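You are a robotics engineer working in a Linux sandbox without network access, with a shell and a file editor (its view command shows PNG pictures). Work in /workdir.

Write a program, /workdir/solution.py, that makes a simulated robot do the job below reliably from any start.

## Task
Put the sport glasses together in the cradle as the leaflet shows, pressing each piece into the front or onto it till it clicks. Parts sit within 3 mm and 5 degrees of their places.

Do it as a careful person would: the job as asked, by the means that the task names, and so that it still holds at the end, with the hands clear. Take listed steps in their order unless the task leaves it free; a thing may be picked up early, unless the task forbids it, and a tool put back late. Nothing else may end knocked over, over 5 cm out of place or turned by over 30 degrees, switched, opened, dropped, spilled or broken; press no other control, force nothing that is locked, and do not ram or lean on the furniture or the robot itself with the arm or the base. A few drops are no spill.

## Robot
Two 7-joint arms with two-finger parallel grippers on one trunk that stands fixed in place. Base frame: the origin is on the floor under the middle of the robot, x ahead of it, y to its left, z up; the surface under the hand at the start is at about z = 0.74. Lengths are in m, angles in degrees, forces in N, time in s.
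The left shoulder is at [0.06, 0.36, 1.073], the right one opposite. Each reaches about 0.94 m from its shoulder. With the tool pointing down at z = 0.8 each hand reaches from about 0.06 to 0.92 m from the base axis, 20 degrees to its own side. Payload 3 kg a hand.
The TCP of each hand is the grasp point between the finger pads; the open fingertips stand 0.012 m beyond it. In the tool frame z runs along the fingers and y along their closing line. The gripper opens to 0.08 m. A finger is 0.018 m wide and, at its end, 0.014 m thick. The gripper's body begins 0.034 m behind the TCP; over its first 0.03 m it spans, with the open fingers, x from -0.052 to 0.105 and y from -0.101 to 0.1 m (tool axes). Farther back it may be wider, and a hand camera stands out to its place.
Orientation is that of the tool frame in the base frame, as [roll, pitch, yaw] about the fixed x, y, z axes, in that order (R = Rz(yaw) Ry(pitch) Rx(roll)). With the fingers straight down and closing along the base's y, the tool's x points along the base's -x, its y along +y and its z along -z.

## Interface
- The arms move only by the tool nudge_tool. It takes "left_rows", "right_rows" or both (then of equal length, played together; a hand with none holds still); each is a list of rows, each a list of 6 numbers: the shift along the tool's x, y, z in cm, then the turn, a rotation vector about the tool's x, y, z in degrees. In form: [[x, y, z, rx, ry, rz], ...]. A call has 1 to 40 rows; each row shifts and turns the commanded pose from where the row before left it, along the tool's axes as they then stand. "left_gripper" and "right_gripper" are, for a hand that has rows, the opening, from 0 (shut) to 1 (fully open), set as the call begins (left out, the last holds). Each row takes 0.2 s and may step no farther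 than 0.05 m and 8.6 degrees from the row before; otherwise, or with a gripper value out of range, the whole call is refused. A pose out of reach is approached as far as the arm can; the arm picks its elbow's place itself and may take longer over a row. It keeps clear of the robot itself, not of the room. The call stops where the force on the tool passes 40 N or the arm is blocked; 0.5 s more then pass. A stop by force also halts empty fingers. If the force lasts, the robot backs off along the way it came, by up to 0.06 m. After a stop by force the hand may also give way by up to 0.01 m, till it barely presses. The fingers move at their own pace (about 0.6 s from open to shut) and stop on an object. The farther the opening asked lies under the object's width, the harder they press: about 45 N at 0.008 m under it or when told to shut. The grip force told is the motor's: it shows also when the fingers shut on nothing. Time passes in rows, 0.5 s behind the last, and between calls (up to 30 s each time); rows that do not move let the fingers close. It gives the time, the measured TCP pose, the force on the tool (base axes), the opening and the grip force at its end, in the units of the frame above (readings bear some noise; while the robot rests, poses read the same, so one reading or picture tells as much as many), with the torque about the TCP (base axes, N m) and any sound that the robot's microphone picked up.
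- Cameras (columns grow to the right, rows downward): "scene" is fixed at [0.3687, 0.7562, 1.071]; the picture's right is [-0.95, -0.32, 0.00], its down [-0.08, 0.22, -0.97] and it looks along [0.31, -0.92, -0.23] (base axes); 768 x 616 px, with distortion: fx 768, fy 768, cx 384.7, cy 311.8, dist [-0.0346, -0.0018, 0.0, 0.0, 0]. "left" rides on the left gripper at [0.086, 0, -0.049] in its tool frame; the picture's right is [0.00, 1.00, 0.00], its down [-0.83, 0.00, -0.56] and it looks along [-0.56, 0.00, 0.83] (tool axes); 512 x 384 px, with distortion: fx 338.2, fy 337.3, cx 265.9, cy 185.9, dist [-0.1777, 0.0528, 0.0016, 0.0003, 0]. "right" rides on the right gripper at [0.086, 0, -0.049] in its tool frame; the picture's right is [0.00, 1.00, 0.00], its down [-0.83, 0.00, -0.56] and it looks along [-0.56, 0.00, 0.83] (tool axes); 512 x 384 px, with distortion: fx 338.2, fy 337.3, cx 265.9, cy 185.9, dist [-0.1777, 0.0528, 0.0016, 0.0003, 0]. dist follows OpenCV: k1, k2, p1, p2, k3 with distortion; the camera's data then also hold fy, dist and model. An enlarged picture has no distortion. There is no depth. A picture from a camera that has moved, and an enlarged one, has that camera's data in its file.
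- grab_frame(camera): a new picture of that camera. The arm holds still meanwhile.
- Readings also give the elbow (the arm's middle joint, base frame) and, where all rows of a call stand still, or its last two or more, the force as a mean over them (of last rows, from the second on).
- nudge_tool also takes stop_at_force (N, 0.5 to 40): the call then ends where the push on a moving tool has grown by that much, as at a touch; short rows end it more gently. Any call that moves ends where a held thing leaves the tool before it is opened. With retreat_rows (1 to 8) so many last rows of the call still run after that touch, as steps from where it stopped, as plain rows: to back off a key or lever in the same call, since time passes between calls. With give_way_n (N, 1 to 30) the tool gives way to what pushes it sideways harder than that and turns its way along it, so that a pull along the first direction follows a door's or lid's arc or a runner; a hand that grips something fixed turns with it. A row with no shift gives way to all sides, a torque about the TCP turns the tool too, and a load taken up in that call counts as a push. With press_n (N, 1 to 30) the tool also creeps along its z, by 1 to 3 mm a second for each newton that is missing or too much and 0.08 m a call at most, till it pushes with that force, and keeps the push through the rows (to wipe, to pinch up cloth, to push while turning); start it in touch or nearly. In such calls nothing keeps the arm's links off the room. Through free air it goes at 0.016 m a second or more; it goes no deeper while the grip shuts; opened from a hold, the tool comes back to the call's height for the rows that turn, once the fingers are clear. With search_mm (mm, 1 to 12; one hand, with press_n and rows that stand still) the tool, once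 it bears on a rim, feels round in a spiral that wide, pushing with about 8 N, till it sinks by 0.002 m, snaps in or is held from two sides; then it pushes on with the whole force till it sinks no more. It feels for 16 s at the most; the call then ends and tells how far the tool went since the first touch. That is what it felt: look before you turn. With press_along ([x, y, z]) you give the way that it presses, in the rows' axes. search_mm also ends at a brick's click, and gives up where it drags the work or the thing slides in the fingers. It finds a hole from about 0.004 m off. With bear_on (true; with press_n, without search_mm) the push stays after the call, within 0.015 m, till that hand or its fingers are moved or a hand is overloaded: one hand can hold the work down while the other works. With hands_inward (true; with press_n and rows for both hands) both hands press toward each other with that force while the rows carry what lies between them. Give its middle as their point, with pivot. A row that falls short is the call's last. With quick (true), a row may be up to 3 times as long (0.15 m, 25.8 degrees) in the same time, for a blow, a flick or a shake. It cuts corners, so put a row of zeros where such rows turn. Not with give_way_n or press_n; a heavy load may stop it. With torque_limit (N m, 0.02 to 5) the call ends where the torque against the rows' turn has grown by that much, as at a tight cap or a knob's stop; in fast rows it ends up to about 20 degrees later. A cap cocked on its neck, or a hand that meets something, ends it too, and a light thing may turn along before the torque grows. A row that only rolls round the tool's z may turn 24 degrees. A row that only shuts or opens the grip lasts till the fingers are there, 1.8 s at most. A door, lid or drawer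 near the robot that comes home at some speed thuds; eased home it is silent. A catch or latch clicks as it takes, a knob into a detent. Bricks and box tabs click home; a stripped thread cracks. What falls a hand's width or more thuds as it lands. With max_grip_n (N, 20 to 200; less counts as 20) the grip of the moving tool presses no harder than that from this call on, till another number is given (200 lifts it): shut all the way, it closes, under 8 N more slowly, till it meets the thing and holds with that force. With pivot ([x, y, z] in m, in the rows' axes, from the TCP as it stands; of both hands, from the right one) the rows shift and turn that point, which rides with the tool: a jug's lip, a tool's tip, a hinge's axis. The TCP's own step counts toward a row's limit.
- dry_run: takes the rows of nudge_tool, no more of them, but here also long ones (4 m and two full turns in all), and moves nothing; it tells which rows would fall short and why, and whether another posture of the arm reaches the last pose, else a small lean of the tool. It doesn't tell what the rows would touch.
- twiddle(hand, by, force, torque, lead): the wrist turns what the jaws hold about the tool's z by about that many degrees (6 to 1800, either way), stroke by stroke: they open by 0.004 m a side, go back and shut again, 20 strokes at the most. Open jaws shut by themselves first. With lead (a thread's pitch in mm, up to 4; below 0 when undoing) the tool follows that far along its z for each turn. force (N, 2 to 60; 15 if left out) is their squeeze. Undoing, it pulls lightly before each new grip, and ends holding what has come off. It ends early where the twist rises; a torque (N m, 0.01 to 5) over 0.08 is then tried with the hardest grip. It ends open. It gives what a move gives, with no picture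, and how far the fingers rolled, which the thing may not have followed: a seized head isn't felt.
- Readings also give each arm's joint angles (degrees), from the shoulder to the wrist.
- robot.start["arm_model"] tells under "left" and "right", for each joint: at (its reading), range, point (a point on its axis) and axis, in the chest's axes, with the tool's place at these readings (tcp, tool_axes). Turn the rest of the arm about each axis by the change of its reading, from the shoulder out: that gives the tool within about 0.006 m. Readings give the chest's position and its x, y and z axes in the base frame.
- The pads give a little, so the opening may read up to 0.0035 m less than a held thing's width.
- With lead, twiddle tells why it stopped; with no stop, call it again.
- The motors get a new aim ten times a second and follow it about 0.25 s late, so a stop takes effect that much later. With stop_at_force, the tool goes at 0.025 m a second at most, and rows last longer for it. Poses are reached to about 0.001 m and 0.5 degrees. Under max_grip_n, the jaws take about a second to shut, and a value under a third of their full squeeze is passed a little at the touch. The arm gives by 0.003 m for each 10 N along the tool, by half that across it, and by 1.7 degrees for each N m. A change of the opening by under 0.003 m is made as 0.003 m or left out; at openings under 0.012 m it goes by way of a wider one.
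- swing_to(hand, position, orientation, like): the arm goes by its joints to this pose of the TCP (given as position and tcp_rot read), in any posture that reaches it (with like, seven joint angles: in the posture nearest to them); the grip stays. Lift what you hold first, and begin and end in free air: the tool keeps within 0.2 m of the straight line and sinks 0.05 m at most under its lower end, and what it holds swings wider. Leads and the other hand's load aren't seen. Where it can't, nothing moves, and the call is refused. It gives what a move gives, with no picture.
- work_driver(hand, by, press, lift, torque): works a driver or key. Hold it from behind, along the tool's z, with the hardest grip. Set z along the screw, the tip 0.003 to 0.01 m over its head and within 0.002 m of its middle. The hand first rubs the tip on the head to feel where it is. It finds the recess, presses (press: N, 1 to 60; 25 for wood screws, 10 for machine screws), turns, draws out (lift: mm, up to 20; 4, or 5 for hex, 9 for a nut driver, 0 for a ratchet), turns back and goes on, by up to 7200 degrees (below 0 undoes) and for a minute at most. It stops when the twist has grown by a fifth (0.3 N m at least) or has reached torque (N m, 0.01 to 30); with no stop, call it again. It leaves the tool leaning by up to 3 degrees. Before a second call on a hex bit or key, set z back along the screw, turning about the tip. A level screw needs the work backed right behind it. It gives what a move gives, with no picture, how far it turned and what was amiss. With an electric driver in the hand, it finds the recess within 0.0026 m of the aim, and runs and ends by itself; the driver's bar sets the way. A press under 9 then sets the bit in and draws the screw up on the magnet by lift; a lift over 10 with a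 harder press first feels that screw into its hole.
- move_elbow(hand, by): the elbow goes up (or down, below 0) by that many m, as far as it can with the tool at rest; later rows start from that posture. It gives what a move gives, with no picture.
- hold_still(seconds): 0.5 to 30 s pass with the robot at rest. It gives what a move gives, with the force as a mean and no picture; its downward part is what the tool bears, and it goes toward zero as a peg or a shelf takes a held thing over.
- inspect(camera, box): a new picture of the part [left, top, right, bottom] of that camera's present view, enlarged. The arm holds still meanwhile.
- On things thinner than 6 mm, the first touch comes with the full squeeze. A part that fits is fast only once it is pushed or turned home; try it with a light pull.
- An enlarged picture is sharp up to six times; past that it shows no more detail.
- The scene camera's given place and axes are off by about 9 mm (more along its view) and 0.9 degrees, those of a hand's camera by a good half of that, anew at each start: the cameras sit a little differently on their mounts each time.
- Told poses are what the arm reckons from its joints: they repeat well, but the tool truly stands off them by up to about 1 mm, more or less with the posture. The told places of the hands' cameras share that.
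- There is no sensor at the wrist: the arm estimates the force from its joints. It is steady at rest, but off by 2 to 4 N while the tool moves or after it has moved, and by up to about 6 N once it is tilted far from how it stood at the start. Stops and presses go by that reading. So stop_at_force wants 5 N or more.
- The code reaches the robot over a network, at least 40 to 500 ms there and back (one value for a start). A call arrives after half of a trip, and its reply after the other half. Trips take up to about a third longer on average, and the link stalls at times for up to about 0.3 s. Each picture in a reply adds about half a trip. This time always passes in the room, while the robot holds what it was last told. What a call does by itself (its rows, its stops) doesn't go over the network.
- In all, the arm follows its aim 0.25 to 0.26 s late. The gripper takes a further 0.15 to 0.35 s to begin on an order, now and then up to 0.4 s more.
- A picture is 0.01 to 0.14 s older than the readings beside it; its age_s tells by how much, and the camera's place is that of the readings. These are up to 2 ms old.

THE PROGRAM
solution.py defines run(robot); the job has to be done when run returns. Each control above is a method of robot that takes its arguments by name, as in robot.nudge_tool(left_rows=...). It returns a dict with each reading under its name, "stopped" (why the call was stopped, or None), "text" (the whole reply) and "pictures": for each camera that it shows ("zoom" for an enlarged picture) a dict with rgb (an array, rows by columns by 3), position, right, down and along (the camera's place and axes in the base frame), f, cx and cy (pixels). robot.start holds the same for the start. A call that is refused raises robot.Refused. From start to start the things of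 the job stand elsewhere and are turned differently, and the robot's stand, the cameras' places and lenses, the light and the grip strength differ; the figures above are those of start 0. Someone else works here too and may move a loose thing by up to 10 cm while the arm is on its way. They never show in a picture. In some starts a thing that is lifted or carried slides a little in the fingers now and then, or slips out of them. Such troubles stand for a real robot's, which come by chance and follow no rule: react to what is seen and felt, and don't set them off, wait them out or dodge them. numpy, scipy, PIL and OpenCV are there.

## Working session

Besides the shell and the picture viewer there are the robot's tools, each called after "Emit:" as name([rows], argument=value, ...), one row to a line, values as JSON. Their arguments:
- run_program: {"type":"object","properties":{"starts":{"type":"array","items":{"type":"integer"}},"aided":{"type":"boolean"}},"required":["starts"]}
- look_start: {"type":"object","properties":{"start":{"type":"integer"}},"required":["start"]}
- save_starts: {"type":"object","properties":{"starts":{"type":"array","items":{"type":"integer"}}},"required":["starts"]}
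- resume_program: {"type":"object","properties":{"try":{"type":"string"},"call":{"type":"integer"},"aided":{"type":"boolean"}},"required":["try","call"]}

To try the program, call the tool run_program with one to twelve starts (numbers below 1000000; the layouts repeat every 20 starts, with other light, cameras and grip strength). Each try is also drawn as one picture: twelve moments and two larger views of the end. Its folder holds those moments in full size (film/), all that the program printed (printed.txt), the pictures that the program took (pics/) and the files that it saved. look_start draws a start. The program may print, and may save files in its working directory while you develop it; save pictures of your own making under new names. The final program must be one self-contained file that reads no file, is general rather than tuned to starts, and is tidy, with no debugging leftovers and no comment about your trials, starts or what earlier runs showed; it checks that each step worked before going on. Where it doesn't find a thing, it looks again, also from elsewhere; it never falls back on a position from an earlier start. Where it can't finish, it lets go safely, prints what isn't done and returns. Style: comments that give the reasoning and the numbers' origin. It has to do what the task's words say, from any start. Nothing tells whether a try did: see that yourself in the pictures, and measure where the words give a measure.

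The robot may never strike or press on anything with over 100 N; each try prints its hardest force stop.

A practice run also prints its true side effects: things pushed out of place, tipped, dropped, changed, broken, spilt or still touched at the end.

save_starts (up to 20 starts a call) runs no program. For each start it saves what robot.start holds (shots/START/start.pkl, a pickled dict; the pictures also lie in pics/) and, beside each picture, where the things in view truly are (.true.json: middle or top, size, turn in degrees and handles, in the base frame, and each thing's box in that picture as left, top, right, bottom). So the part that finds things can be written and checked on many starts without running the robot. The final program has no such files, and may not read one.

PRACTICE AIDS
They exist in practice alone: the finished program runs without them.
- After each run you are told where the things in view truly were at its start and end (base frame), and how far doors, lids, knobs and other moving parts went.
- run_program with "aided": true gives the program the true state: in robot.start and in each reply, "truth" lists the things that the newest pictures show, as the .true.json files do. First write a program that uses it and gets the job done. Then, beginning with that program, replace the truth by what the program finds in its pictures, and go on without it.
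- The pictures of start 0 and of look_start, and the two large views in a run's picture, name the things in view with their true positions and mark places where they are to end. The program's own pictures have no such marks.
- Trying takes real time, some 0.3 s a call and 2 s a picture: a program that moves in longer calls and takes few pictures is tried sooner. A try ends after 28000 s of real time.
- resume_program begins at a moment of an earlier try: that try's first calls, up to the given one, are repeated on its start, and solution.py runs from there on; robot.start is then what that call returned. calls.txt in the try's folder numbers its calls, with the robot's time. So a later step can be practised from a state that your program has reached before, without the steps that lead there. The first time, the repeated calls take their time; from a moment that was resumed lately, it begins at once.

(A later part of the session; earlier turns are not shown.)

```bash
cd /workdir/dev; cat bench.py plan.py
```

```text
# ---------------------------------------------------------------- getting about

HOVER = 45.0        # the height over a grip or a place from which the hand looks and comes down
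LEVEL = np.array([(turn(z=yaw) @ face)[:3, :3] for yaw in range(0, 360, 4)
                  for face in (turn(), turn(x=90), turn(x=180), turn(x=-90), turn(y=90), turn(y=-90))])
ASKEW = Rotation.from_quat(np.random.default_rng(0).normal(size=(8000, 4))).as_matrix()


def levelled(T):
    """The nearest attitude with one axis upright."""
    axis = T[:3, np.argmax(np.abs(T[2, :3]))]
    hinge = np.cross(axis * np.sign(axis[2]), (0, 0, 1))
    return turn(*unit(hinge) * np.degrees(np.arcsin(np.linalg.norm(hinge)))) @ pose_of((0, 0, 0), T)


class Bench:
    """What is known of the workplace, and the moves and looks in it. One arm works at a time."""

    def __init__(self, robot):
        readings = dict(robot.start)
        self.arms = [Arm(robot, side, readings) for side in ("left", "right")]
        self.cradle, self.pieces = the_kit()
        self.leaflet = shift(0, 165, TABLE)     # its foot; till it is measured, right behind the board
        self.held, self.hold = None, None       # the piece in the hand, and its pose in the tool's frame
        self.overview = []

    def set_up(self):
        left, right = self.arms
        right.move(self.parking(right))
        left.rebase(locate_kit(left))
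        calibrate(left)
        right.rebase(inv(right.kit) @ left.kit)
        self.use(right)
        calibrate(right)
        self.survey(0)
        foot = Outline([rectangle(-200, 170, 0, 100, 0)], warmth, 0.03, only=lambda p: p[:, 1] < 1)
        view = self.arm.picture()
        found = [fit([view], [foot], shift(0, v, TABLE), (0, 30, 0, 0, 0, 8), 35) for v in (190, 230)]
        leaflet, share, _ = max(found, key=lambda f: f[1])
        if share > 0.5:
            self.leaflet = leaflet

    @staticmethod
    def parking(arm):
        return pose_of((-400 * arm.sign, -250, 450), attitude())

    def known(self, but=None):
        return [piece for piece in (self.cradle, *self.pieces)
                if piece.lies is not None and piece is not but and piece is not self.held]

    def room(self, but=None):
        """All that a hand has to keep clear of, but for the other hand."""
        leaflet = self.leaflet @ turn(x=-30) @ box(-260, 240, -5, 40, 0, 310)
        return np.array([*GROUND, *FIXTURES, leaflet, *(b for p in self.known(but) for b in p.pose() @ p.bulk)])

    def load(self):
        return self.hold @ self.held.bulk if self.held else ()

    def route(self, arm, goal, opening):
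        """The lowest free way to a pose: up, across and down."""
        other = self.arms[arm is self.arms[0]]
        room = [*self.room(), *other.boxes(self.parking(other), 80)]
        load = self.load()

        def air(A, B):
            return clearance([b for T in [A] + arm.line(A, B, 10, 4) for b in arm.boxes(T, opening, load)], room)[0]

        ways = [[raised(T, max(height - T[2, 3], 0)) for T in (arm.aim, goal)] for height in (0, 70, 110, 170, 230, 300)]
        # Those that pass near the wrist's flip come last.
        for up, over in sorted(ways, key=lambda way: -min(19, *(arm.wrist(T)[2] for T in arm.line(*way)))):
            if air(over, goal) >= 0 and air(up, over) > 8 and arm.reaches(up, over, goal, alone=arm is not self.arm):
                return up, over, goal
        return None

    def park(self):
        """Take the hand away. High up there, a wound-up arm has room to swing back."""
        arm, parking = self.arm, self.parking(self.arm)
        way = self.route(arm, parking, arm.width())
        if way:
            arm.move(*way)
        else:
            arm.play(arm.line(arm.aim, raised(arm.aim, 380 - arm.aim[2, 3])))
        if arm.wound_up(45) or not way:
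            arm.swing(parking)
        if gap(arm.aim, parking)[0] > 30:
            raise Trouble("the %s arm can't make room" % arm.side)

    def use(self, arm):
        if arm is not self.arm:
            self.park()
            self.arm = arm

    def unwind(self):
        if self.arm.wound_up():
            self.park()

    def go(self, arm, goal, opening=None):
        self.use(arm)
        width = arm.width() if opening is None else opening
        way = self.route(arm, goal, width)
        if way is None:
            self.park()
            way = self.route(arm, goal, width)
        if way is None:
            raise Trouble("the %s arm finds no way" % arm.side)
        if opening is not None and abs(opening - arm.width()) > 3:
            arm.move(way[0])
            arm.play([arm.aim] * 3, opening)
        arm.move(*way)

    def recover(self, trouble):
        """After any trouble: note whether the hand is empty, and get it clear."""
        print("Trying again:", trouble)
        arm, piece = self.arm, self.held
        arm.play([arm.aim] * 3)
        if piece and arm.width() < 0.8:
            below = apply(arm.pose() @ self.hold, piece.middle)[:2]
            piece.lies, self.held = resting(piece, below, turn(y=90) if piece.wobble else turn()), None
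        if clearance(arm.boxes(raised(arm.aim, -10), arm.width(), self.load()), self.room())[0] < 8:
            arm.play(arm.line(arm.aim, raised(arm.aim, 35), 10))
        self.unwind()

    # -- looking

    def without_others(self, view, piece):
        """A view with the floor, the leaflet and other things of the piece's colour ruled out."""
        view = copy.copy(view)
        ground = view.on_level(np.indices(view.hidden.shape[::-1]).T, TABLE)
        behind = apply(inv(self.leaflet), ground)
        view.hidden = view.hidden | ((ground[..., 0] < -295) | (ground[..., 1] < -225)
                                     | (behind[..., 1] > -3) & (behind[..., 0] < 205))
        for other in self.known(piece):
            alike = other.colour is piece.colour and other.sure
            if alike or other.fast and other.mate is piece and other.let_go < 0:
                for solid in other.solids:
                    view.hide(apply(other.pose(), solid), (1 + 2 * alike) * view.scale(other.pose()[:3, 3]).clip(1, 10))
        for solid in self.held.solids if self.held else ():
            view.hide(apply(view.tool @ self.hold, solid), 8)
        return view

    def survey(self, turn_no):
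        """Take pictures of all the table, from another place at each turn."""
        aside, yaw = ((40, 0), (-120, 0), (200, 0), (0, 25), (80, -25))[turn_no]
        arm = self.arms[aside > 0] if abs(aside) > 100 and not self.held else self.arm
        self.overview = []
        for aim, row in ((-70, -115), (60, 105)):
            self.go(arm, arm.viewpoint((aside, aim, 0), 500, yaw, 10), None if self.held else 80)
            self.overview += [arm.picture(rectangle(u - 130, u + 130, row - 120, row + 120, 0))
                              for u in (-180, 50, 280) if abs(u - aside) < 350]

    def sightings(self, piece):
        """Places where the overview shows about as much of the piece's colour as it has, the likeliest first."""
        found = []
        for view in self.overview:
            scale = view.scale(view.on_level(np.array(view.hidden.shape[::-1]) / 2, 0))
            for patch in blobs(self.without_others(view, piece), piece.colour, 3.2 * scale):
                place = view.on_level(patch.mean(0), 2)
                area = cv2.contourArea(cv2.convexHull(patch)) / view.scale(place) ** 2
                odd = abs(np.log((area + 1) / np.prod(np.sort(piece.size)[1:])))
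                if odd < 1.3 and place[0] < 480 and place[1] < 260:
                    found.append((odd, place))
        places = []
        for _, place in sorted(found, key=lambda f: f[0]):
            if all(np.linalg.norm(place - other) > 20 for other in places):
                places.append(place)
        return places[:4]

    def look(self, piece, place, earlier=(), axis=None):
        """An enlarged picture of a place with nothing in the way, from another side than the earlier
        ones, and along an axis if one is given."""
        self.unwind()
        radius = np.linalg.norm(piece.size) / 2
        room = self.room(piece)
        options = []
        arms = [self.arm] if self.held else self.arms
        distances = [d for d in (160, 230, 320) if d > 2.6 * radius]
        for arm, yaw, tilt, distance in itertools.product(arms, range(0, 360, 30), (-18, 0, 20), distances):
            T = arm.viewpoint(place, distance, yaw, tilt)
            camera = T @ arm.mount
            cost = arm.strain(T) + distance / 60 + abs(tilt + 10) / 40 + 1.5 * (arm is not self.arm)
            if cost < np.inf and clearance(arm.boxes(T, arm.width(), self.load()), room)[0] > 8:
                ray = camera @ box(-1, 1, -1, 1, 30, distance - 6)
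                cost += 8 * np.mean(clearance([ray], room, AROUND * radius * 0.7, 1) < 0)
                cost += sum(12 * max(camera[:3, 2] @ view.pose[:3, 2] - 0.6, 0) for view in earlier)
                cost += 0 if axis is None else 25 * max(0.65 - abs(camera[:3, 2] @ axis), 0)
                options.append((cost, arm, T))
        for _, arm, T in sorted(options, key=lambda option: option[0])[:20]:
            if self.route(arm, T, arm.width()):
                self.go(arm, T)
                return arm.picture(place + block(-1, 1, -1, 1, -0.3, 0.3) * (radius + 4))
        raise Trouble("the %s can't be looked at" % piece.name)

    def measure(self, piece, place):
        """Find out whether and how a piece lies at a place."""
        views, patches, axis = [], [], None
        for _ in range(5):
            view = self.without_others(self.look(piece, place, views, axis), piece)
            scale, pixel = view.scale(place), tuple(view.project(place))
            near = [patch for patch in blobs(view, piece.colour, 2 * scale)
                    if cv2.pointPolygonTest(cv2.convexHull(patch), pixel, True) > -8 * scale]
            if not near:
                return False
            views.append(view)
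            patches.append(max(near, key=cv2.contourArea))
            if len(views) < 3:
                continue
            found = []
            for attitudes, count, tilt in ((LEVEL, 8, 0), (ASKEW, 12, 10)):
                for guess in guesses(views[-3:], patches[-3:], piece.corners, attitudes, count):
                    T, share, _ = fit(views[-3:], piece.outlines, guess, (2, 2, 2, tilt, tilt, 10), 3)
                    found.append((share - 0.08 * (tilt > 0), T))    # two more freedoms fit a little better anyway
            share, T = max(found, key=lambda f: f[0])
            if share < 0.35:
                return False
            place, axis = apply(T, piece.middle), T[:3, 2] if piece.hole else None
            if piece.hole:
                T = hole_down(piece, T, views)
            if share > 0.6 and T is not None:
                piece.lies, piece.sure = T, True
                return True
        return False

    def find(self, piece):
        """Look for a piece where it was last, then all over the table."""
        if piece.lies is not None:
            if self.measure(piece, apply(piece.lies, piece.middle)):
                return
            self.overview = []
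        for turn_no in range(-1, 5):
            try:
                if turn_no >= 0:
                    self.survey(turn_no)
                if any(self.measure(piece, place) for place in self.sightings(piece)):
                    return
            except Trouble as trouble:
                self.recover(trouble)
        raise Lost("the %s was not found" % piece.name)

    def find_cradle(self, *contents):
        """The cradle is loose: find it anew, and what lies in it."""
        for turn_no in range(5):
            self.survey(turn_no)
            self.cradle.lies = spot_cradle(self.arm.picture(), GREY_ON_WOOD)[0]
            view = self.look(self.cradle, self.cradle.lies[:3, 3])
            if self.check(self.cradle, view):
                for piece in contents:
                    piece.lies = piece.home()
                if all(self.check(piece, view) for piece in contents):
                    return
        raise Lost("the %s was not found" % ("front" if self.cradle.sure else "cradle"))

    def check(self, piece, view=None):
        """Measure anew, from where the hand is, a piece that should lie about where it was."""
        if view is None:
            view = self.arm.picture(apply(piece.lies, piece.corners), 14)
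        view = self.without_others(view, piece)
        # A piece in a slot can lean but not turn.
        in_slot = piece.wobble and piece.lies[2, 2] > 0.95
        spread = (3, 3, 0, piece.wobble, piece.wobble, 0) if in_slot else (3, 3, 0, 0, 0, 4)
        found = []
        for aside, reach in ((AROUND[0], 2), (AROUND[0], 9), *((5 * way, 4) for way in AROUND)):
            found.append(fit([view], piece.outlines, shift(*aside) @ piece.lies, spread, reach))
            if found[-1][1] > 0.85:
                break
        T, share, _ = max(found, key=lambda f: f[1])
        piece.sure = share > 0.45
        if piece.sure:
            piece.lies = T
        return piece.sure


def hole_down(piece, T, views):
    """Of the two poses with the same outline, the one with the hole at the foot, or None if the views
    don't tell. A hole's walls may be lit or dark, but they differ by over a third of the face's
    brightness; a plain face differs by under a sixth, once its even shading is taken off."""
    grid = np.array([(x, y, 1) for x, y in itertools.product(np.linspace(-0.5, 0.5, 21), repeat=2)])
    upside_down = 0.0
    for view in views:
        facing = unit(view.pose[:3, 3] - T[:3, 3]) @ T[:3, 2]
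        face = fit([view], piece.outlines, T, (1, 1, 0, 0, 0, 0), 2)[0]
        pixels = view.project(apply(face, grid * (*np.add(piece.hole, 1.4), np.sign(facing) * piece.size[2] / 2)))
        if abs(facing) > 0.4 and view.shows(pixels).all():
            grey = sample(cv2.GaussianBlur(view.rgb.mean(-1), (0, 0), 0.15 * view.scale(T[:3, 3])), pixels)
            rest = grey - grid @ np.linalg.lstsq(grid, grey, rcond=None)[0]
            upside_down += facing * (min(np.ptp(np.percentile(rest, (3, 97))) / np.percentile(grey, 90), 0.5) - 0.25)
    if abs(upside_down) < (0.08 if len(views) < 5 else 0.01):
        return None
    return T @ turn(x=180) if upside_down > 0 else T


# ---------------------------------------------------------------- choosing a grip

Plan = namedtuple("Plan", "arm grip width opening goal")
Grip = namedtuple("Grip", "pose width opening offsets costs")
OFFSETS = np.array([(x, 0, z) for x in np.arange(-16, 16.1, 0.5) for z in np.arange(-17, 0, 0.5)])


def resting(piece, spot, axes):
    """The pose of a piece with its middle over a spot and its lowest point on the board."""
    T = pose_of((0, 0, 0), axes)
    return shift(*spot - apply(T, piece.middle)[:2], -apply(T, piece.corners)[:, 2].min()) @ T


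class Planner:
    """Finds the next grip on a piece. If no single grip takes it to its seat, it is stood on its foot
    on the board; failing that, it is laid there so that the next grip can do one or the other."""

    def __init__(self, bench, piece):
        self.bench, self.piece, self.room = bench, piece, bench.room(piece)
        self.out_of_reach, self.prospects = [], {}
        self.hinge = np.eye(3)[np.argmax(piece.size[:2])]
        # The hand can't lean by a full right angle. But a pad falls over only from 32 degrees on,
        # so it may be let go 13 degrees short.
        self.tips = [(0, turn()), (0.5, turn(*13 * self.hinge)), (0.5, turn(*-13 * self.hinge))]
        # Two spots on the empty front of the board, near its middle and far from loose pieces.
        others = [other.pose()[:2, 3] for other in bench.known(piece)]
        spots = [np.array([u, v]) for u in range(-200, 201, 40) for v in (-155, -120)]
        spots.sort(key=lambda spot: 0.15 * abs(spot[0]) + 0.2 * spot[1]
                   - min(110, *(np.linalg.norm(spot - other) for other in others)))
        spots = spots[0], next(spot for spot in spots if np.linalg.norm(spot - spots[0]) > 70)
        self.places = [(0.3 * k, spot, turn(z=yaw)) for k, spot in enumerate(spots) for yaw in range(0, 360, 45)]

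    def grips(self, lies, pose, fetching):
        """The free grips that are square to a pose, which the piece takes on as the jaws shut. Each has a
        tool pose in the piece's frame, and the offsets from it at which the pads still bite, with a
        cost that grows as they cover less of the faces."""
        piece, square = self.piece, pose is lies
        before, after = (np.array([*self.room, *T @ piece.bulk]) for T in (lies, pose))
        for axis, faces, dislike in (hold for hold in piece.holds if fetching or hold[2] < 2):
            width = 2 * abs(faces[axis, axis])
            points = np.insert(list(itertools.product(np.linspace(-1, 1, 9), repeat=2)), axis, 0, 1) @ faces[:3, :3]
            for closing, angle in itertools.product((np.eye(3)[axis], -np.eye(3)[axis]), range(0, 360, 5)):
                ahead = np.roll(closing, 1)
                G = shift(*faces[:3, 3]) @ turn(*closing * angle)
                G[:3, :3] = G[:3, :3] @ np.column_stack([np.cross(closing, ahead), closing, ahead])
                T = pose @ G
                if slant(T) > SLANT:
                    continue
                x, _, z = np.moveaxis(points @ G[:3, :3] - OFFSETS[:, None], -1, 0)
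                bite = np.minimum(FINGER - np.abs(x), FINGER - np.abs(z - TIP + FINGER)).clip(0)
                good = ((bite.max(1) > min(1.9, 0.6 * piece.size.min())) & (square | (abs(OFFSETS[:, 0]) < 6))
                        & self.free(T, [*fingers(width + 3), *HAND], after, OFFSETS))
                offsets, costs = OFFSETS[good], dislike - 2 * np.log(np.sqrt(bite[good]).mean(1))
                costs += 0 if square else (offsets[:, 0] / 3) ** 2
                for air in (6, 2.5) if square else (6, 14, 22):
                    if not len(offsets):
                        break
                    opening = min(width + 2 * air, 80)
                    free = self.free(T, fingers(opening), before, offsets)
                    if free.any():
                        yield Grip(G, width, opening, offsets[free], costs[free] + (air < 6))
                    offsets, costs = offsets[~free], costs[~free]

    @staticmethod
    def free(T, boxes, room, offsets):
        return clearance(T @ np.array(boxes), room, offsets @ T[:3, :3].T, 1) > 0.25

    def reaches(self, arm, start, end):
        """Ask the robot, and remember which end it refused."""
        if any(arm is who and gap(T, pose)[0] < 30 and gap(T, pose)[1] < 4
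               for who, T in self.out_of_reach for pose in (start, end)):
            return False
        taking, idle = (raised(start, HOVER), start, raised(start, 100)), arm is not self.bench.arm
        if arm.reaches(*taking, raised(end, HOVER), end, alone=idle):
            return True
        self.out_of_reach.append((arm, end if arm.reaches(*taking, alone=idle) else start))
        return False

    def transfer(self, lies, goals, pose=None, fetching=False):
        """The best way to take the piece in one grip to one of some goals, each with a cost."""
        pose = lies if pose is None else pose
        options = []
        for grip in self.grips(lies, pose, fetching):
            likely = grip.pose @ shift(*grip.offsets[np.argmin(grip.costs)])
            start = pose @ likely
            again = 2 * sum(gap(start, T)[0] < 25 and gap(start, T)[1] < 20 for T in self.piece.failed)
            for arm in self.bench.arms:
                effort = arm.strain(start) + again + 0.3 * (arm is not self.bench.arm)
                for cost, goal in goals if effort < np.inf else ():
                    end = goal @ likely
                    if slant(end) <= SLANT and abs(end[2, 1]) < 0.2:
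                        options.append((cost + effort + arm.strain(end), arm, grip, goal))
        # An option is queued by the least it can cost; the true cost is worked out when it heads the queue.
        queue = [(cost + grip.costs.min(), k, None) for k, (cost, _, grip, _) in enumerate(options) if cost < np.inf]
        heapq.heapify(queue)
        while queue:
            _, k, offset = heapq.heappop(queue)
            cost, arm, grip, goal = options[k]
            if offset is None:
                end = raised(goal @ grip.pose, 0.3)
                hand = [*inv(end) @ np.array(arm.boxes(end, grip.width + 6)), *fingers(grip.width)]
                costs = np.where(self.free(end, hand, self.room, grip.offsets), grip.costs, np.inf)
                offset = grip.offsets[np.argmin(costs)]
                start = pose @ grip.pose @ shift(*offset)
                if costs.min() < np.inf and clearance([b for h in range(0, 121, 20) for b in arm.boxes(
                        raised(start, h), grip.opening)], self.room)[0] > 0:
                    heapq.heappush(queue, (cost + costs.min() + (fetching and self.outlook(goal)), k, offset))
                continue
            start, end = (T @ grip.pose @ shift(*offset) for T in (pose, goal))
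            if self.reaches(arm, start, end):
                return Plan(arm, inv(lies) @ start, grip.width if pose is lies else None, grip.opening,
                            goal @ inv(pose) @ lies)
        return None

    def to_seat(self, lies):
        seat = raised(self.piece.home(), self.piece.let_go - 0.3)
        return self.transfer(lies, [(0, seat @ turn(z=yaw)) for yaw in ((0, 180) if self.piece.hole else (0,))])

    def to_foot(self, lies):
        if self.piece.hole and self.piece.size[2] < 15 and on_board(self.piece, lies) and abs(lies[2, 2]) < 0.5:
            return self.transfer(lies, [(cost + extra, resting(self.piece, spot, yaw @ tip))
                                        for cost, spot, yaw in self.places for extra, tip in self.tips])
        return None

    def outlook(self, goal):
        """The cost of laying the piece where the next grip gets it no further."""
        lies = resting(self.piece, apply(goal, self.piece.middle)[:2], levelled(goal))
        key = tuple(np.round(lies[:3, 2:].ravel(), 1))
        if key not in self.prospects:
            self.prospects[key] = 0 if self.to_foot(lies) or self.to_seat(lies) else 8
        return self.prospects[key]

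    def to_board(self, lies):
        piece, level = self.piece, levelled(lies)
        goals = [(cost + 3, resting(piece, spot, yaw @ level)) for cost, spot, yaw in self.places]
        if piece.size[2] > piece.size.min() and level[2, 2] < 0.5:
            goals += [(cost + extra, resting(piece, spot, yaw @ turn(*way * self.hinge) @ tip))
                      for (cost, spot, yaw), way in itertools.product(self.places, (90, -90))
                      for extra, tip in self.tips[:3 if level[2, 2] < -0.5 else 1]]
        # If no grip is square to the piece, another will do: the jaws turn it as they shut.
        squared = (pose_of(apply(lies, piece.middle), turn(z=yaw) @ level) @ shift(*-piece.middle)
                   for yaw in sorted(range(-56, 57, 8), key=abs))
        plans = (self.transfer(lies, goals, pose, True) for pose in (lies, *squared))
        plan = next(filter(None, plans), None)
        if plan is None:
            raise Trouble("no grip on the %s is free" % piece.name)
        return plan


def on_board(piece, T):
    return gap(levelled(T), T)[1] < 6 and abs(apply(T, piece.corners)[:, 2].min()) < 2.5


def plan_step(bench, piece, to_seat=True):
    """The next grip on a piece, and whether it takes it to its seat."""
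    lowest = apply(piece.lies, piece.corners)[:, 2].min()
    if on_board(piece, piece.lies) and (piece.hole or lowest < 0):
        piece.lies = resting(piece, apply(piece.lies, piece.middle)[:2], levelled(piece.lies))
    elif lowest < TABLE:
        piece.lies = raised(piece.lies, TABLE - lowest)
    planner = Planner(bench, piece)
    plan = planner.to_seat(piece.lies) if to_seat else None
    return (plan, True) if plan else (planner.to_foot(piece.lies) or planner.to_board(piece.lies), False)
```

```bash
cd /workdir/dev; cat job.py dbg.py t_off.py sub.py
```

```text
# ---------------------------------------------------------------- the job

# Where to try a piece round its seat: a honeycomb of 1.1 mm, for the chamfers catch from 0.8 mm off.
SPOTS = 1.1 * np.vstack([AROUND, 1.73 * apply(turn(z=30), AROUND[1:]), 2 * AROUND[1:]])


class Job(Bench):

    def pick(self, piece, plan):
        """Look at the piece from right over the grip, take it and lift it."""
        arm, planned = plan.arm, piece.lies @ plan.grip
        piece.failed.append(planned)
        self.go(arm, raised(planned, HOVER), plan.opening)
        if not self.check(piece):
            raise Trouble("the %s is not where it was" % piece.name)
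        T = piece.lies @ plan.grip
        if gap(planned, T)[0] > 2.5 or gap(planned, T)[1] > 4:
            piece.failed.pop()
            return False
        # Come down along the pads. Fingertips that are to skim the ground feel for it.
        up = unit((0, 0, 1) - T[:3, 1] * T[2, 1])
        skims = clearance(T @ np.array(fingers(plan.opening)), GROUND)[0]
        beyond = 5.0 * (skims < 1.5)
        aim = arm.creep(T, [shift(*up * height) @ T for height in (24, 12, 4)])
        short = arm.touch(shift(*up * -beyond) @ aim) - beyond
        piece.sure = False
        if short > 3:
            raise Trouble("the fingers met something over the %s" % piece.name)
        if beyond:
            T = raised(T, short + skims)
            arm.move(raised(arm.aim, 0.4))
        arm.jaws(0, max_grip_n=piece.squeeze)
        x, _, z = (inv(arm.pose()) @ T)[:3, 3]
        # The pads give by up to 3.5 mm, as stated.
        if arm.width() < 0.8 or plan.width and not -3.6 < arm.width() - plan.width < 1.5:
            arm.jaws(plan.opening)
            raise Trouble("the jaws missed the %s" % piece.name)
        hold = shift(x, 0, z) @ inv(plan.grip)
        self.overview = []
        # A piece that jams in its stand would take the board along, from 16 N on.
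        if arm.touch(raised(arm.aim, 20), 10, 2) > 2:
            arm.jaws(plan.opening)
            raise Trouble("the %s is stuck" % piece.name)
        self.held, self.hold = piece, hold
        arm.move(raised(arm.aim, HOVER - 20), step=15)
        self.check_grip()
        piece.failed.pop()
        return True

    def check_grip(self):
        if self.arm.width() < 0.8:
            raise Trouble("the %s slipped out" % self.held.name)

    def check_hold(self, hover):
        """See how the piece's foot sits in the jaws, against the plain board before the cradle. One picture
        can't tell a shift along the line of sight, so the likeliest cause counts unless it fits badly: a temple
        swings about the pads, a lens slides along them, anything else slides down."""
        arm, piece = self.arm, self.held
        foot = apply(hover @ self.hold, piece.foot)
        behind = foot - self.sight(hover) * foot[2]
        self.go(arm, shift(y=-70 - behind[1]) @ hover)
        self.check_grip()
        T, high = arm.pose() @ self.hold, piece.foot[2] + (10 if piece.wobble else 40)
        view = arm.picture(apply(T, piece.corners[piece.corners[:, 2] < high]), 18)
        outline = Outline(piece.solids, piece.colour.feature, piece.colour.least, only=lambda p: p[:, 2] < high)
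        closing = view.tool[:3, 1]
        across = unit(np.cross(closing, T[:3, 2]))
        pads = pose_of(apply(view.tool, (0, 0, 6)), np.column_stack([across, closing, np.cross(across, closing)]))
        likely = {"temple": (0, 0.3, 0, 1, 4, 0.3), "lens": (4, 0.5, 0.3, 1, 0.5, 2)}.get(piece.name, (0.3, 0.5, 1, 1, 0.3, 0.5))
        found = []
        for (doubt, spread), reach in itertools.product(((0, likely), (0.2, (4, 0.5, 4, 1, 8, 2))), (2, 5, 12, 20)):
            seen, share, _ = fit([view], [outline], T, spread, reach, pads)
            found.append((share - doubt - 0.01 * gap(T, seen)[0], seen))
        share, seen = max(found, key=lambda f: f[0])
        if share > 0.3:
            self.hold = inv(view.tool) @ seen

    def sight(self, T):
        """The way from the held piece's foot to the camera, for each mm of height; upright if it is nearly level."""
        way = unit((T @ self.arm.mount)[:3, 3] - apply(T @ self.hold, self.held.foot))
        return way / way[2] if way[2] > 0.4 else np.array([0, 0, 1.0])

    def release(self, piece):
        arm = self.arm
        piece.lies, self.held = arm.pose() @ self.hold, None
        arm.jaws(arm.width() + 6.5)
        arm.move(raised(arm.aim, 25), step=9)
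        arm.move(raised(arm.aim, HOVER - 25))

    def put_down(self, piece, goal):
        T = goal @ inv(self.hold)
        self.go(self.arm, raised(T, HOVER))
        self.arm.touch(raised(self.arm.creep(T, [raised(T, 32), raised(T, 21)]), -10))
        self.release(piece)
        piece.lies = goal

    def lower(self, piece, T):
        """Bring the held piece's foot down to a touch. Gives the height at which the tool stays over a pose."""
        stops = [raised(T, piece.travel + height) for height in (14, 8, 5, 2.5)]
        height = self.arm.touch(raised(self.arm.creep(T, stops, apply(self.hold, piece.foot)), -5), 8) - 5
        self.check_grip()
        return height

    def push(self, T):
        """Press straight down toward a pose, and tell whether it clicked. Push fits take up to 25 N, as
        stated; the arm gives by 1 mm for 2 N. A tool that gets well beyond the pose has missed the seat."""
        arm, clicks, floor = self.arm, self.arm.clicks, T[2, 3] - 4.5
        for force in (16, 27, 33):
            if arm.clicks > clicks or arm.pose()[2, 3] < floor:
                break
            arm.play([raised(arm.aim, arm.pose()[2, 3] - arm.aim[2, 3])])      # the force counts from a slack arm
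            arm.touch(raised(arm.aim, floor - force / 2 - arm.aim[2, 3]), force)
        return arm.clicks > clicks

    def feel_in(self, piece, T):
        """Lower the held piece till it enters its seat, and push it home. A tall piece would swing in
        the jaws or tip the glasses if it were rubbed about, so it is lifted and tried at spots all round."""
        arm, clicks, spots = self.arm, self.arm.clicks, list(SPOTS)
        for _ in range(len(spots) + 2):
            height = self.lower(piece, shift(*spots[0]) @ T)
            if height > piece.travel + 2:
                # The foot is lower than it seemed, so it is farther along the line of sight.
                T = shift(*self.sight(T) * (height - piece.travel)) @ T
            elif T[2, 3] > 100 and height > piece.travel - 3:
                spots.append(spots.pop(0))
            else:
                if height > piece.travel - 3:
                    self.rub_in(arm.pose()[2, 3] - 2.2)
                return arm.clicks > clicks or self.push(T)
            arm.move(raised(arm.aim, 5))
        return False

    def rub_in(self, depth):
        """Rub the piece on the rim in widening circles till the tool drops under a depth. Aiming 4.5 mm too
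        low makes the arm a spring of 9 N. Each circle ends at the middle, so the loose cradle isn't dragged off."""
        arm, middle, clicks = self.arm, self.arm.aim, self.arm.clicks
        for count, radius in enumerate(np.arange(1.0, 3.5, 0.35)):
            pressed = raised(middle, arm.pose()[2, 3] - middle[2, 3] - 4.5)
            circle = [shift(*radius * turn(z=angle + 140 * count)[:3, 0]) @ pressed for angle in range(0, 440, 36)]
            arm.play([pressed, *circle, pressed])
            if arm.pose()[2, 3] < depth or arm.clicks > clicks:
                break

    def sight_post(self, piece, seat, hover):
        """Measure the seat on the end of a fitted temple, from two places beside each other."""
        stub, views = piece.post.solids[-1], []
        for aside in (-45, 45):
            self.arm.move(raised(hover, 15) @ shift(y=aside))
            views.append(self.without_others(self.arm.picture(apply(piece.post.pose(), stub), 10), piece.post))
        outline = Outline(piece.post.solids[-2:], RED.feature, RED.least, only=lambda p: p[:, 2] > 105)
        T, share, _ = fit(views, [outline], piece.post.pose(), (4, 4, 2, 0, 0, 0), 6, slack=0)
        if share < 0.5:
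            piece.mate.sure = False
            raise Trouble("the temple's end was not seen")
        return T @ inv(piece.post.pose()) @ seat

    def lay_in(self, piece, T):
        """Lower the front or a lens as far as it or the fingers can go, and let go."""
        if self.lower(piece, T) > max(piece.let_go, 0) + 3:
            raise Trouble("the %s did not go in" % piece.name)
        self.release(piece)
        piece.lies = piece.home()

    def press_lens(self, piece):
        """Press on a lens with the shut fingers; if it sits on the rim, rub it into its seat."""
        arm, clicks = self.arm, self.arm.clicks
        poses = [pose_of(apply(piece.home(), (0, 0, 1)), attitude(yaw, tilt)) @ shift(-FINGER if tilt else 0, 0, -TIP)
                 for yaw in range(0, 360, 30) for tilt in (0, -15)]
        poses = [T for T in poses if clearance(arm.boxes(raised(T, 3), 0), self.room(piece))[0] > 0]
        for T in sorted(poses, key=lambda T: arm.strain(T) + 30 * T[2, 2]):
            if self.route(arm, raised(T, HOVER), 0):
                self.go(arm, raised(T, HOVER), 0)
                arm.touch(raised(arm.creep(T, [raised(T, 12)]), -5))
                if not self.push(T):
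                    self.rub_in(arm.pose()[2, 3] - 1.5)
                    self.push(T)
                arm.move(raised(T, HOVER), step=15)
                break
        return arm.clicks > clicks

    def insert(self, piece, plan):
        arm = self.arm
        twin = turn(z=180 * (gap(piece.home(), plan.goal)[1] > 90))

        def tool_for(seat):
            return seat @ twin @ inv(self.hold)

        self.check_hold(raised(tool_for(piece.home()), HOVER))
        end = raised(tool_for(piece.home()), max(piece.let_go, 0) + 1.5)
        if clearance(arm.boxes(end, arm.width()), self.room())[0] < -1.5:
            raise Trouble("the %s has slid too far in the jaws" % piece.name)
        self.go(arm, raised(tool_for(piece.home()), HOVER))
        self.check_grip()
        if not piece.post and not self.check(piece.mate):
            raise Trouble("the %s is not where it was" % piece.mate.name)
        T = tool_for(self.sight_post(piece, piece.home(), arm.aim) if piece.post else piece.home())
        if piece.mate is self.cradle:
            self.lay_in(piece, T)
            if not self.check(piece, self.look(piece, piece.lies[:3, 3])) or gap(piece.lies, piece.home())[0] > 3:
                raise Trouble("the front does not lie in the cradle")
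            return
        if piece.let_go > 0:
            self.lay_in(piece, T)
        if not (self.press_lens(piece) if piece.let_go > 0 else self.feel_in(piece, T)):
            raise Trouble("the %s did not click" % piece.name)
        piece.fast = piece.sure = True
        if self.held:
            self.release(piece)

    def handle(self, piece, to_seat=True):
        """Take a piece to its seat, grip by grip, or just to the front of the board. After a miss a
        piece is put back and gripped anew, unless it can't stand by itself."""
        front, regrip = self.pieces[0], False
        in_cradle = [front] * (piece is not front)
        for _ in range(14):
            try:
                if not self.cradle.sure or in_cradle and not front.sure:
                    self.find_cradle(*in_cradle)
                if not self.held:
                    if not piece.sure:
                        self.find(piece)
                    self.unwind()
                    (plan, seats), regrip = plan_step(self, piece, to_seat), False
                    if not self.pick(piece, plan):
                        continue
                if regrip:
                    self.put_down(piece, piece.lies)
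                elif seats:
                    return self.insert(piece, plan)
                else:
                    self.put_down(piece, plan.goal)
                    if not to_seat:
                        return self.find(piece)
            except Trouble as trouble:
                regrip = piece.mate.sure and not piece.wobble
                self.recover(trouble)
                if piece.fast:
                    return
        raise Lost("the %s could not be fitted" % piece.name)

    def assemble(self):
        self.set_up()
        # All loose pieces are found first, for each is in the way of the others.
        for piece in self.pieces:
            if not piece.sure:
                self.find(piece)
        ear_grips = [piece for piece in self.pieces if piece.post]
        for piece in self.pieces:
            # Fitted temples keep the hand, which is 210 mm wide, from what lies near them.
            for ear_grip in ear_grips if piece is ear_grips[0].post else ():
                if any(np.linalg.norm((ear_grip.lies - other.home())[:2, 3]) < 140 for other in ear_grips):
                    self.handle(ear_grip, to_seat=False)
            self.handle(piece)

    def leave(self):
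        """Put down what is still in the hand, and take the hand away."""
        try:
            if self.held:
                self.put_down(self.held, self.held.lies)
            self.park()
        except Trouble as trouble:
            print("The hand is not parked:", trouble)


def run(robot):
    job = Job(robot)
    try:
        job.assemble()
    except (Trouble, Lost, robot.Refused) as reason:
        print("Giving up: %s. Not fitted: %s." % (reason, ", ".join(p.name for p in job.pieces[1:] if not p.fast)))
    job.leave()


# ======================= development only
import pickle, sys, time, base64, zlib
_LOG=open('log.txt','w'); _N=[0]; _CALL=[0]; _T0=time.time(); _TRUTH=[None]
np.set_printoptions(precision=2,suppress=True,linewidth=200)
def log(*a):
    print(*a,file=_LOG,flush=True)
def six(T): return np.r_[T[:3,3],rotvec(T)].round(2)
def tool6(T): return np.r_[T[:3,3],angles_of(T)].round(2)
class Spy:
    def __init__(s,r): s._r=r; s.start=r.start; s.Refused=r.Refused; _TRUTH[0]=r.start.get('truth')
    def __getattr__(s,n):
        f=getattr(s._r,n)
        def g(**k):
            _CALL[0]+=1
            r=f(**k)
            if n=='dry_run' and any('fall short' in a for a in r): log('   dry #%d'%_CALL[0],str({a:b for a,b in r.items() if a not in('text','truth','pictures')})[:400])
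            if 'search_mm' in k: log('   SEARCH',r['text'][-700:].replace('\n',' | ') if not r.get('truth') else str({a:b for a,b in r.items() if not a.startswith(('left_','right_','chest','text','truth','pict'))}))
            if n=='swing_to': log('   SWING #%d'%_CALL[0],r[k['hand']+'_joint angles'],r['stopped'])
            if r.get('truth'): _TRUTH[0]=r['truth']
            return r
        return g
_pic=Arm.picture
def _picture(self,*a,**k):
    v=_pic(self,*a,**k); n='p%04d'%_CALL[0]; v.name=n
    cv2.imwrite(n+'.png',v.rgb[:,:,::-1].clip(0,255).astype(np.uint8))
    pickle.dump(dict(tool=v.tool,mount=self.mount,kit=self.kit,f=v.focus,c=v.centre,dist=v.dist,hidden=np.packbits(v.hidden),side=self.side,white=self.white,width=self.width(),truth=_TRUTH[0]),open(n+'.pkl','wb'))
    log('   pic',n,self.side,sys._getframe(1).f_code.co_name)
    return v
Arm.picture=_picture
_play=Arm.play
def _play2(self,poses,opening=None,**k):
    r=_play(self,poses,opening,**k)
    extra={a:str(b)[:110] for a,b in r.items() if not a.startswith(('left','right','chest','stopped in','stops so')) and a not in('text','pictures','truth','time_s') and b is not None}
    log('   #%d t=%.0f'%(_CALL[0],r['time_s']),self.side[0],sys._getframe(1).f_code.co_name,len(poses),'to',tool6(poses[-1]),'err',(self.pose()[:3,3]-poses[-1][:3,3]).round(1),'F',self.force().round(1),'w %.1f'%self.width(),r[self.side+'_finger_force'],k or '',str(extra)[:260] if extra else '')
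    print(_CALL[0],self.sign,*r[self.side+'_joint angles'],*np.round(self.wrist(self.pose())[1:]),round(self.twist(self.pose())),*tool6(self.pose()).round(),file=_JL,flush=True)
    return r
_JL=open('joints.txt','w')
Arm.play=_play2
_reaches=Arm.reaches
def _reaches2(self,*g,**k):
    r=_reaches(self,*g,**k)
    if not r: log('   NOREACH',self.side[0],[list(tool6(T).round().astype(int)[:5].tolist()) for T in g[1::3]],'twist',[round(self.twist(T)) for T in g[1::3]])
    return r
Arm.reaches=_reaches2
_fit=fit
def fit(views,outlines,T,*a,**k):
    r=_fit(views,outlines,T,*a,**k)
    f=sys._getframe(1)
    while f.f_code.co_name[0]=='<': f=f.f_back
    if f.f_code.co_name not in('measure','hole_down'): log('   fit',f.f_code.co_name,[getattr(v,'name','') for v in views],six(T),'by',np.r_[r[0][:3,3]-T[:3,3],rotvec(r[0]@inv(T))].round(2),'share %.2f'%r[1])
    _FITS.append(([getattr(v,'name','') for v in views],f.f_code.co_name,getattr(f.f_locals.get('piece'),'no',None),r[0],r[1]))
    return r
_FITS=[]; _JOB=[None]
def tru(piece):
    J=_JOB[0]; c=apply(J.arm.pose()@J.hold if J.held is piece else piece.pose(),piece.middle) if piece.lies is not None else np.zeros(3)
    C=[(apply(inv(J.arm.kit),np.array(t['centre'])*1000),t) for t in _TRUTH[0] or [] if piece.name in t['name']]
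    if not C: return ''
    p,t=min(C,key=lambda x:np.linalg.norm(x[0]-c))
    return 'TRUE-est %s tilt %s yaw %.0f'%((p-c).round(1),t['tilt'],t['yaw']-heading(J.arm.kit[:3,0]))
def _wrap(cls,name):
    f=getattr(cls,name)
    def g(self,*a,**k):
        piece=a[0] if a and isinstance(a[0],Piece) else self.held
        log('>',name,piece.name if piece else '','#%d'%_CALL[0])
        if name in('feel_in','lay_in'): log('SEAT',tool6(a[1]))
        try: r=f(self,*a,**k)
        except Exception as e: log('<!',name,repr(e)[:200]); raise
        log('<',name,six(r) if isinstance(r,np.ndarray) else r,six(piece.lies) if piece and piece.lies is not None else '',tru(piece) if piece and name in('measure','check','check_hold') else '')
        pickle.dump(_FITS,open('fits.pkl','wb'))
        return r
    setattr(cls,name,g)
for _n in 'measure check check_hold pick put_down feel_in rub_in lay_in press_lens push park insert recover survey handle sight_post'.split(): _wrap(Job,_n)
_plan=plan_step
def plan_step(J,p,*a):
    st=dict(arms=[{k:v for k,v in a.__dict__.items() if k not in('robot','readings')} for a in J.arms],arm=J.arms.index(J.arm),leaflet=J.leaflet,
        pieces=[{k:getattr(q,k) for k in('lies','sure','fast','failed')} for q in (J.cradle,*J.pieces)],no=p.no)
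    pickle.dump(st,open('state%04d.pkl'%_CALL[0],'wb')); c=_CALL[0]; t=time.time()
    pl,fin=_plan(J,p,*a)
    log('PLAN #%d'%c,p.name,pl.arm.side[0],tool6(p.lies@pl.grip).round(),'->',tool6(pl.goal@pl.grip).round(),'G',pl.grip[:3,3].round(1),'w %s %.1f'%(pl.width,pl.opening),fin,'dry %d %.1fs'%(_CALL[0]-c,time.time()-t))
    return pl,fin
_init=Job.__init__
def _init2(self,robot):
    _init(self,robot); _JOB[0]=self
    for i,p in enumerate(self.pieces): p.no=i
    self.cradle.no=-1
Job.__init__=_init2
_run=run
def run(robot):
    robot=Spy(robot)
    if robot.start['time_s']>1:
        path=open('/workdir/dev/resume.txt').read().strip(); st=pickle.load(open(path,'rb')); _CALL[0]=int(path[-8:-4])
        robot.start=dict(robot.start,pictures={a['side']:a['lens'] for a in st['arms']})
        J=Job(robot)
        for a,d in zip(J.arms,st['arms']): a.__dict__.update(d)
        for a,d in zip((J.cradle,*J.pieces),st['pieces']): a.__dict__.update(d)
        J.arm=J.arms[st['arm']]; J.leaflet=st['leaflet']
        if 'resumed' in globals(): return resumed(J,st['no'])
        for p in J.pieces[st['no']:]: J.handle(p)
        return J.park()
    try: _run(robot)
    except Exception: import traceback; print(traceback.format_exc()[-500:])
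    finally: print('calls',_CALL[0],'real %.0f'%(time.time()-_T0),''.join(p.name[0] if p.fast else '-' for p in _JOB[0].pieces[1:]))

_fi=Job.feel_in; _rng=np.random.default_rng(); _once=set()
def _fi2(self,piece,T):
    if piece.no>2 and piece.no%2 and piece.no not in _once:
        _once.add(piece.no); a=_rng.uniform(0,6.28); o=2*np.array([np.cos(a),np.sin(a),0]); log('OFFSET',o); T=shift(*o)@T
    return _fi(self,piece,T)
Job.feel_in=_fi2
def sub(f,a,b):
    f='/workdir/dev/'+f; s=open(f).read(); assert s.count(a)==1,(f,s.count(a),a); open(f,'w').write(s.replace(a,b))
def between(f,a,b,new):
    f='/workdir/dev/'+f; s=open(f).read(); i=s.index(a); j=s.index(b,i+1) if b else len(s); open(f,'w').write(s[:i]+new+s[j:])
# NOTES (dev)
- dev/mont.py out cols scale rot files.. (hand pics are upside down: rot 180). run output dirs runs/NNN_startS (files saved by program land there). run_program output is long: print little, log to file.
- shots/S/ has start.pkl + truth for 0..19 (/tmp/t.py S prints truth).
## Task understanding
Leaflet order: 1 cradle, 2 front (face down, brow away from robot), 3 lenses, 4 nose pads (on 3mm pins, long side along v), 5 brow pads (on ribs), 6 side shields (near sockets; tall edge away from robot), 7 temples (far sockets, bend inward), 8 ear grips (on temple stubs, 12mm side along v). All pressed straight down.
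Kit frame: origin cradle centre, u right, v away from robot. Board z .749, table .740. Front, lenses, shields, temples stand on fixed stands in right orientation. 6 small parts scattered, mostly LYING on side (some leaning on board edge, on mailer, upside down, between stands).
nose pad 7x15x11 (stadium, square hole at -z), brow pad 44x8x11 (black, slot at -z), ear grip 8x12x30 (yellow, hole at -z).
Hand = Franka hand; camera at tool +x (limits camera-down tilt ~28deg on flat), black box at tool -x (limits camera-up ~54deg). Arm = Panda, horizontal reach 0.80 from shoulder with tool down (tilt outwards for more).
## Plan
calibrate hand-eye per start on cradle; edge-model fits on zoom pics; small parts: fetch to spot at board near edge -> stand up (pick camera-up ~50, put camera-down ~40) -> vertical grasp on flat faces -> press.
dev/t.py S prints truth. Scatter repeats every 20 starts. Kit layout (mm, u,v): front centre(-172.5,99.5) z.761-.774; lenses (-227.5,-16.4)[goes to u<0 seat],(-142.7,-16.3) z.763-.765; shields bbox centre (142,13.7),(228,13.7) z.751-.792; temples bbox (147.5,93)[goes to u<0],(222.2,93) z.751-.881; board u+-265, v -195..145; cradle 190x90.
```

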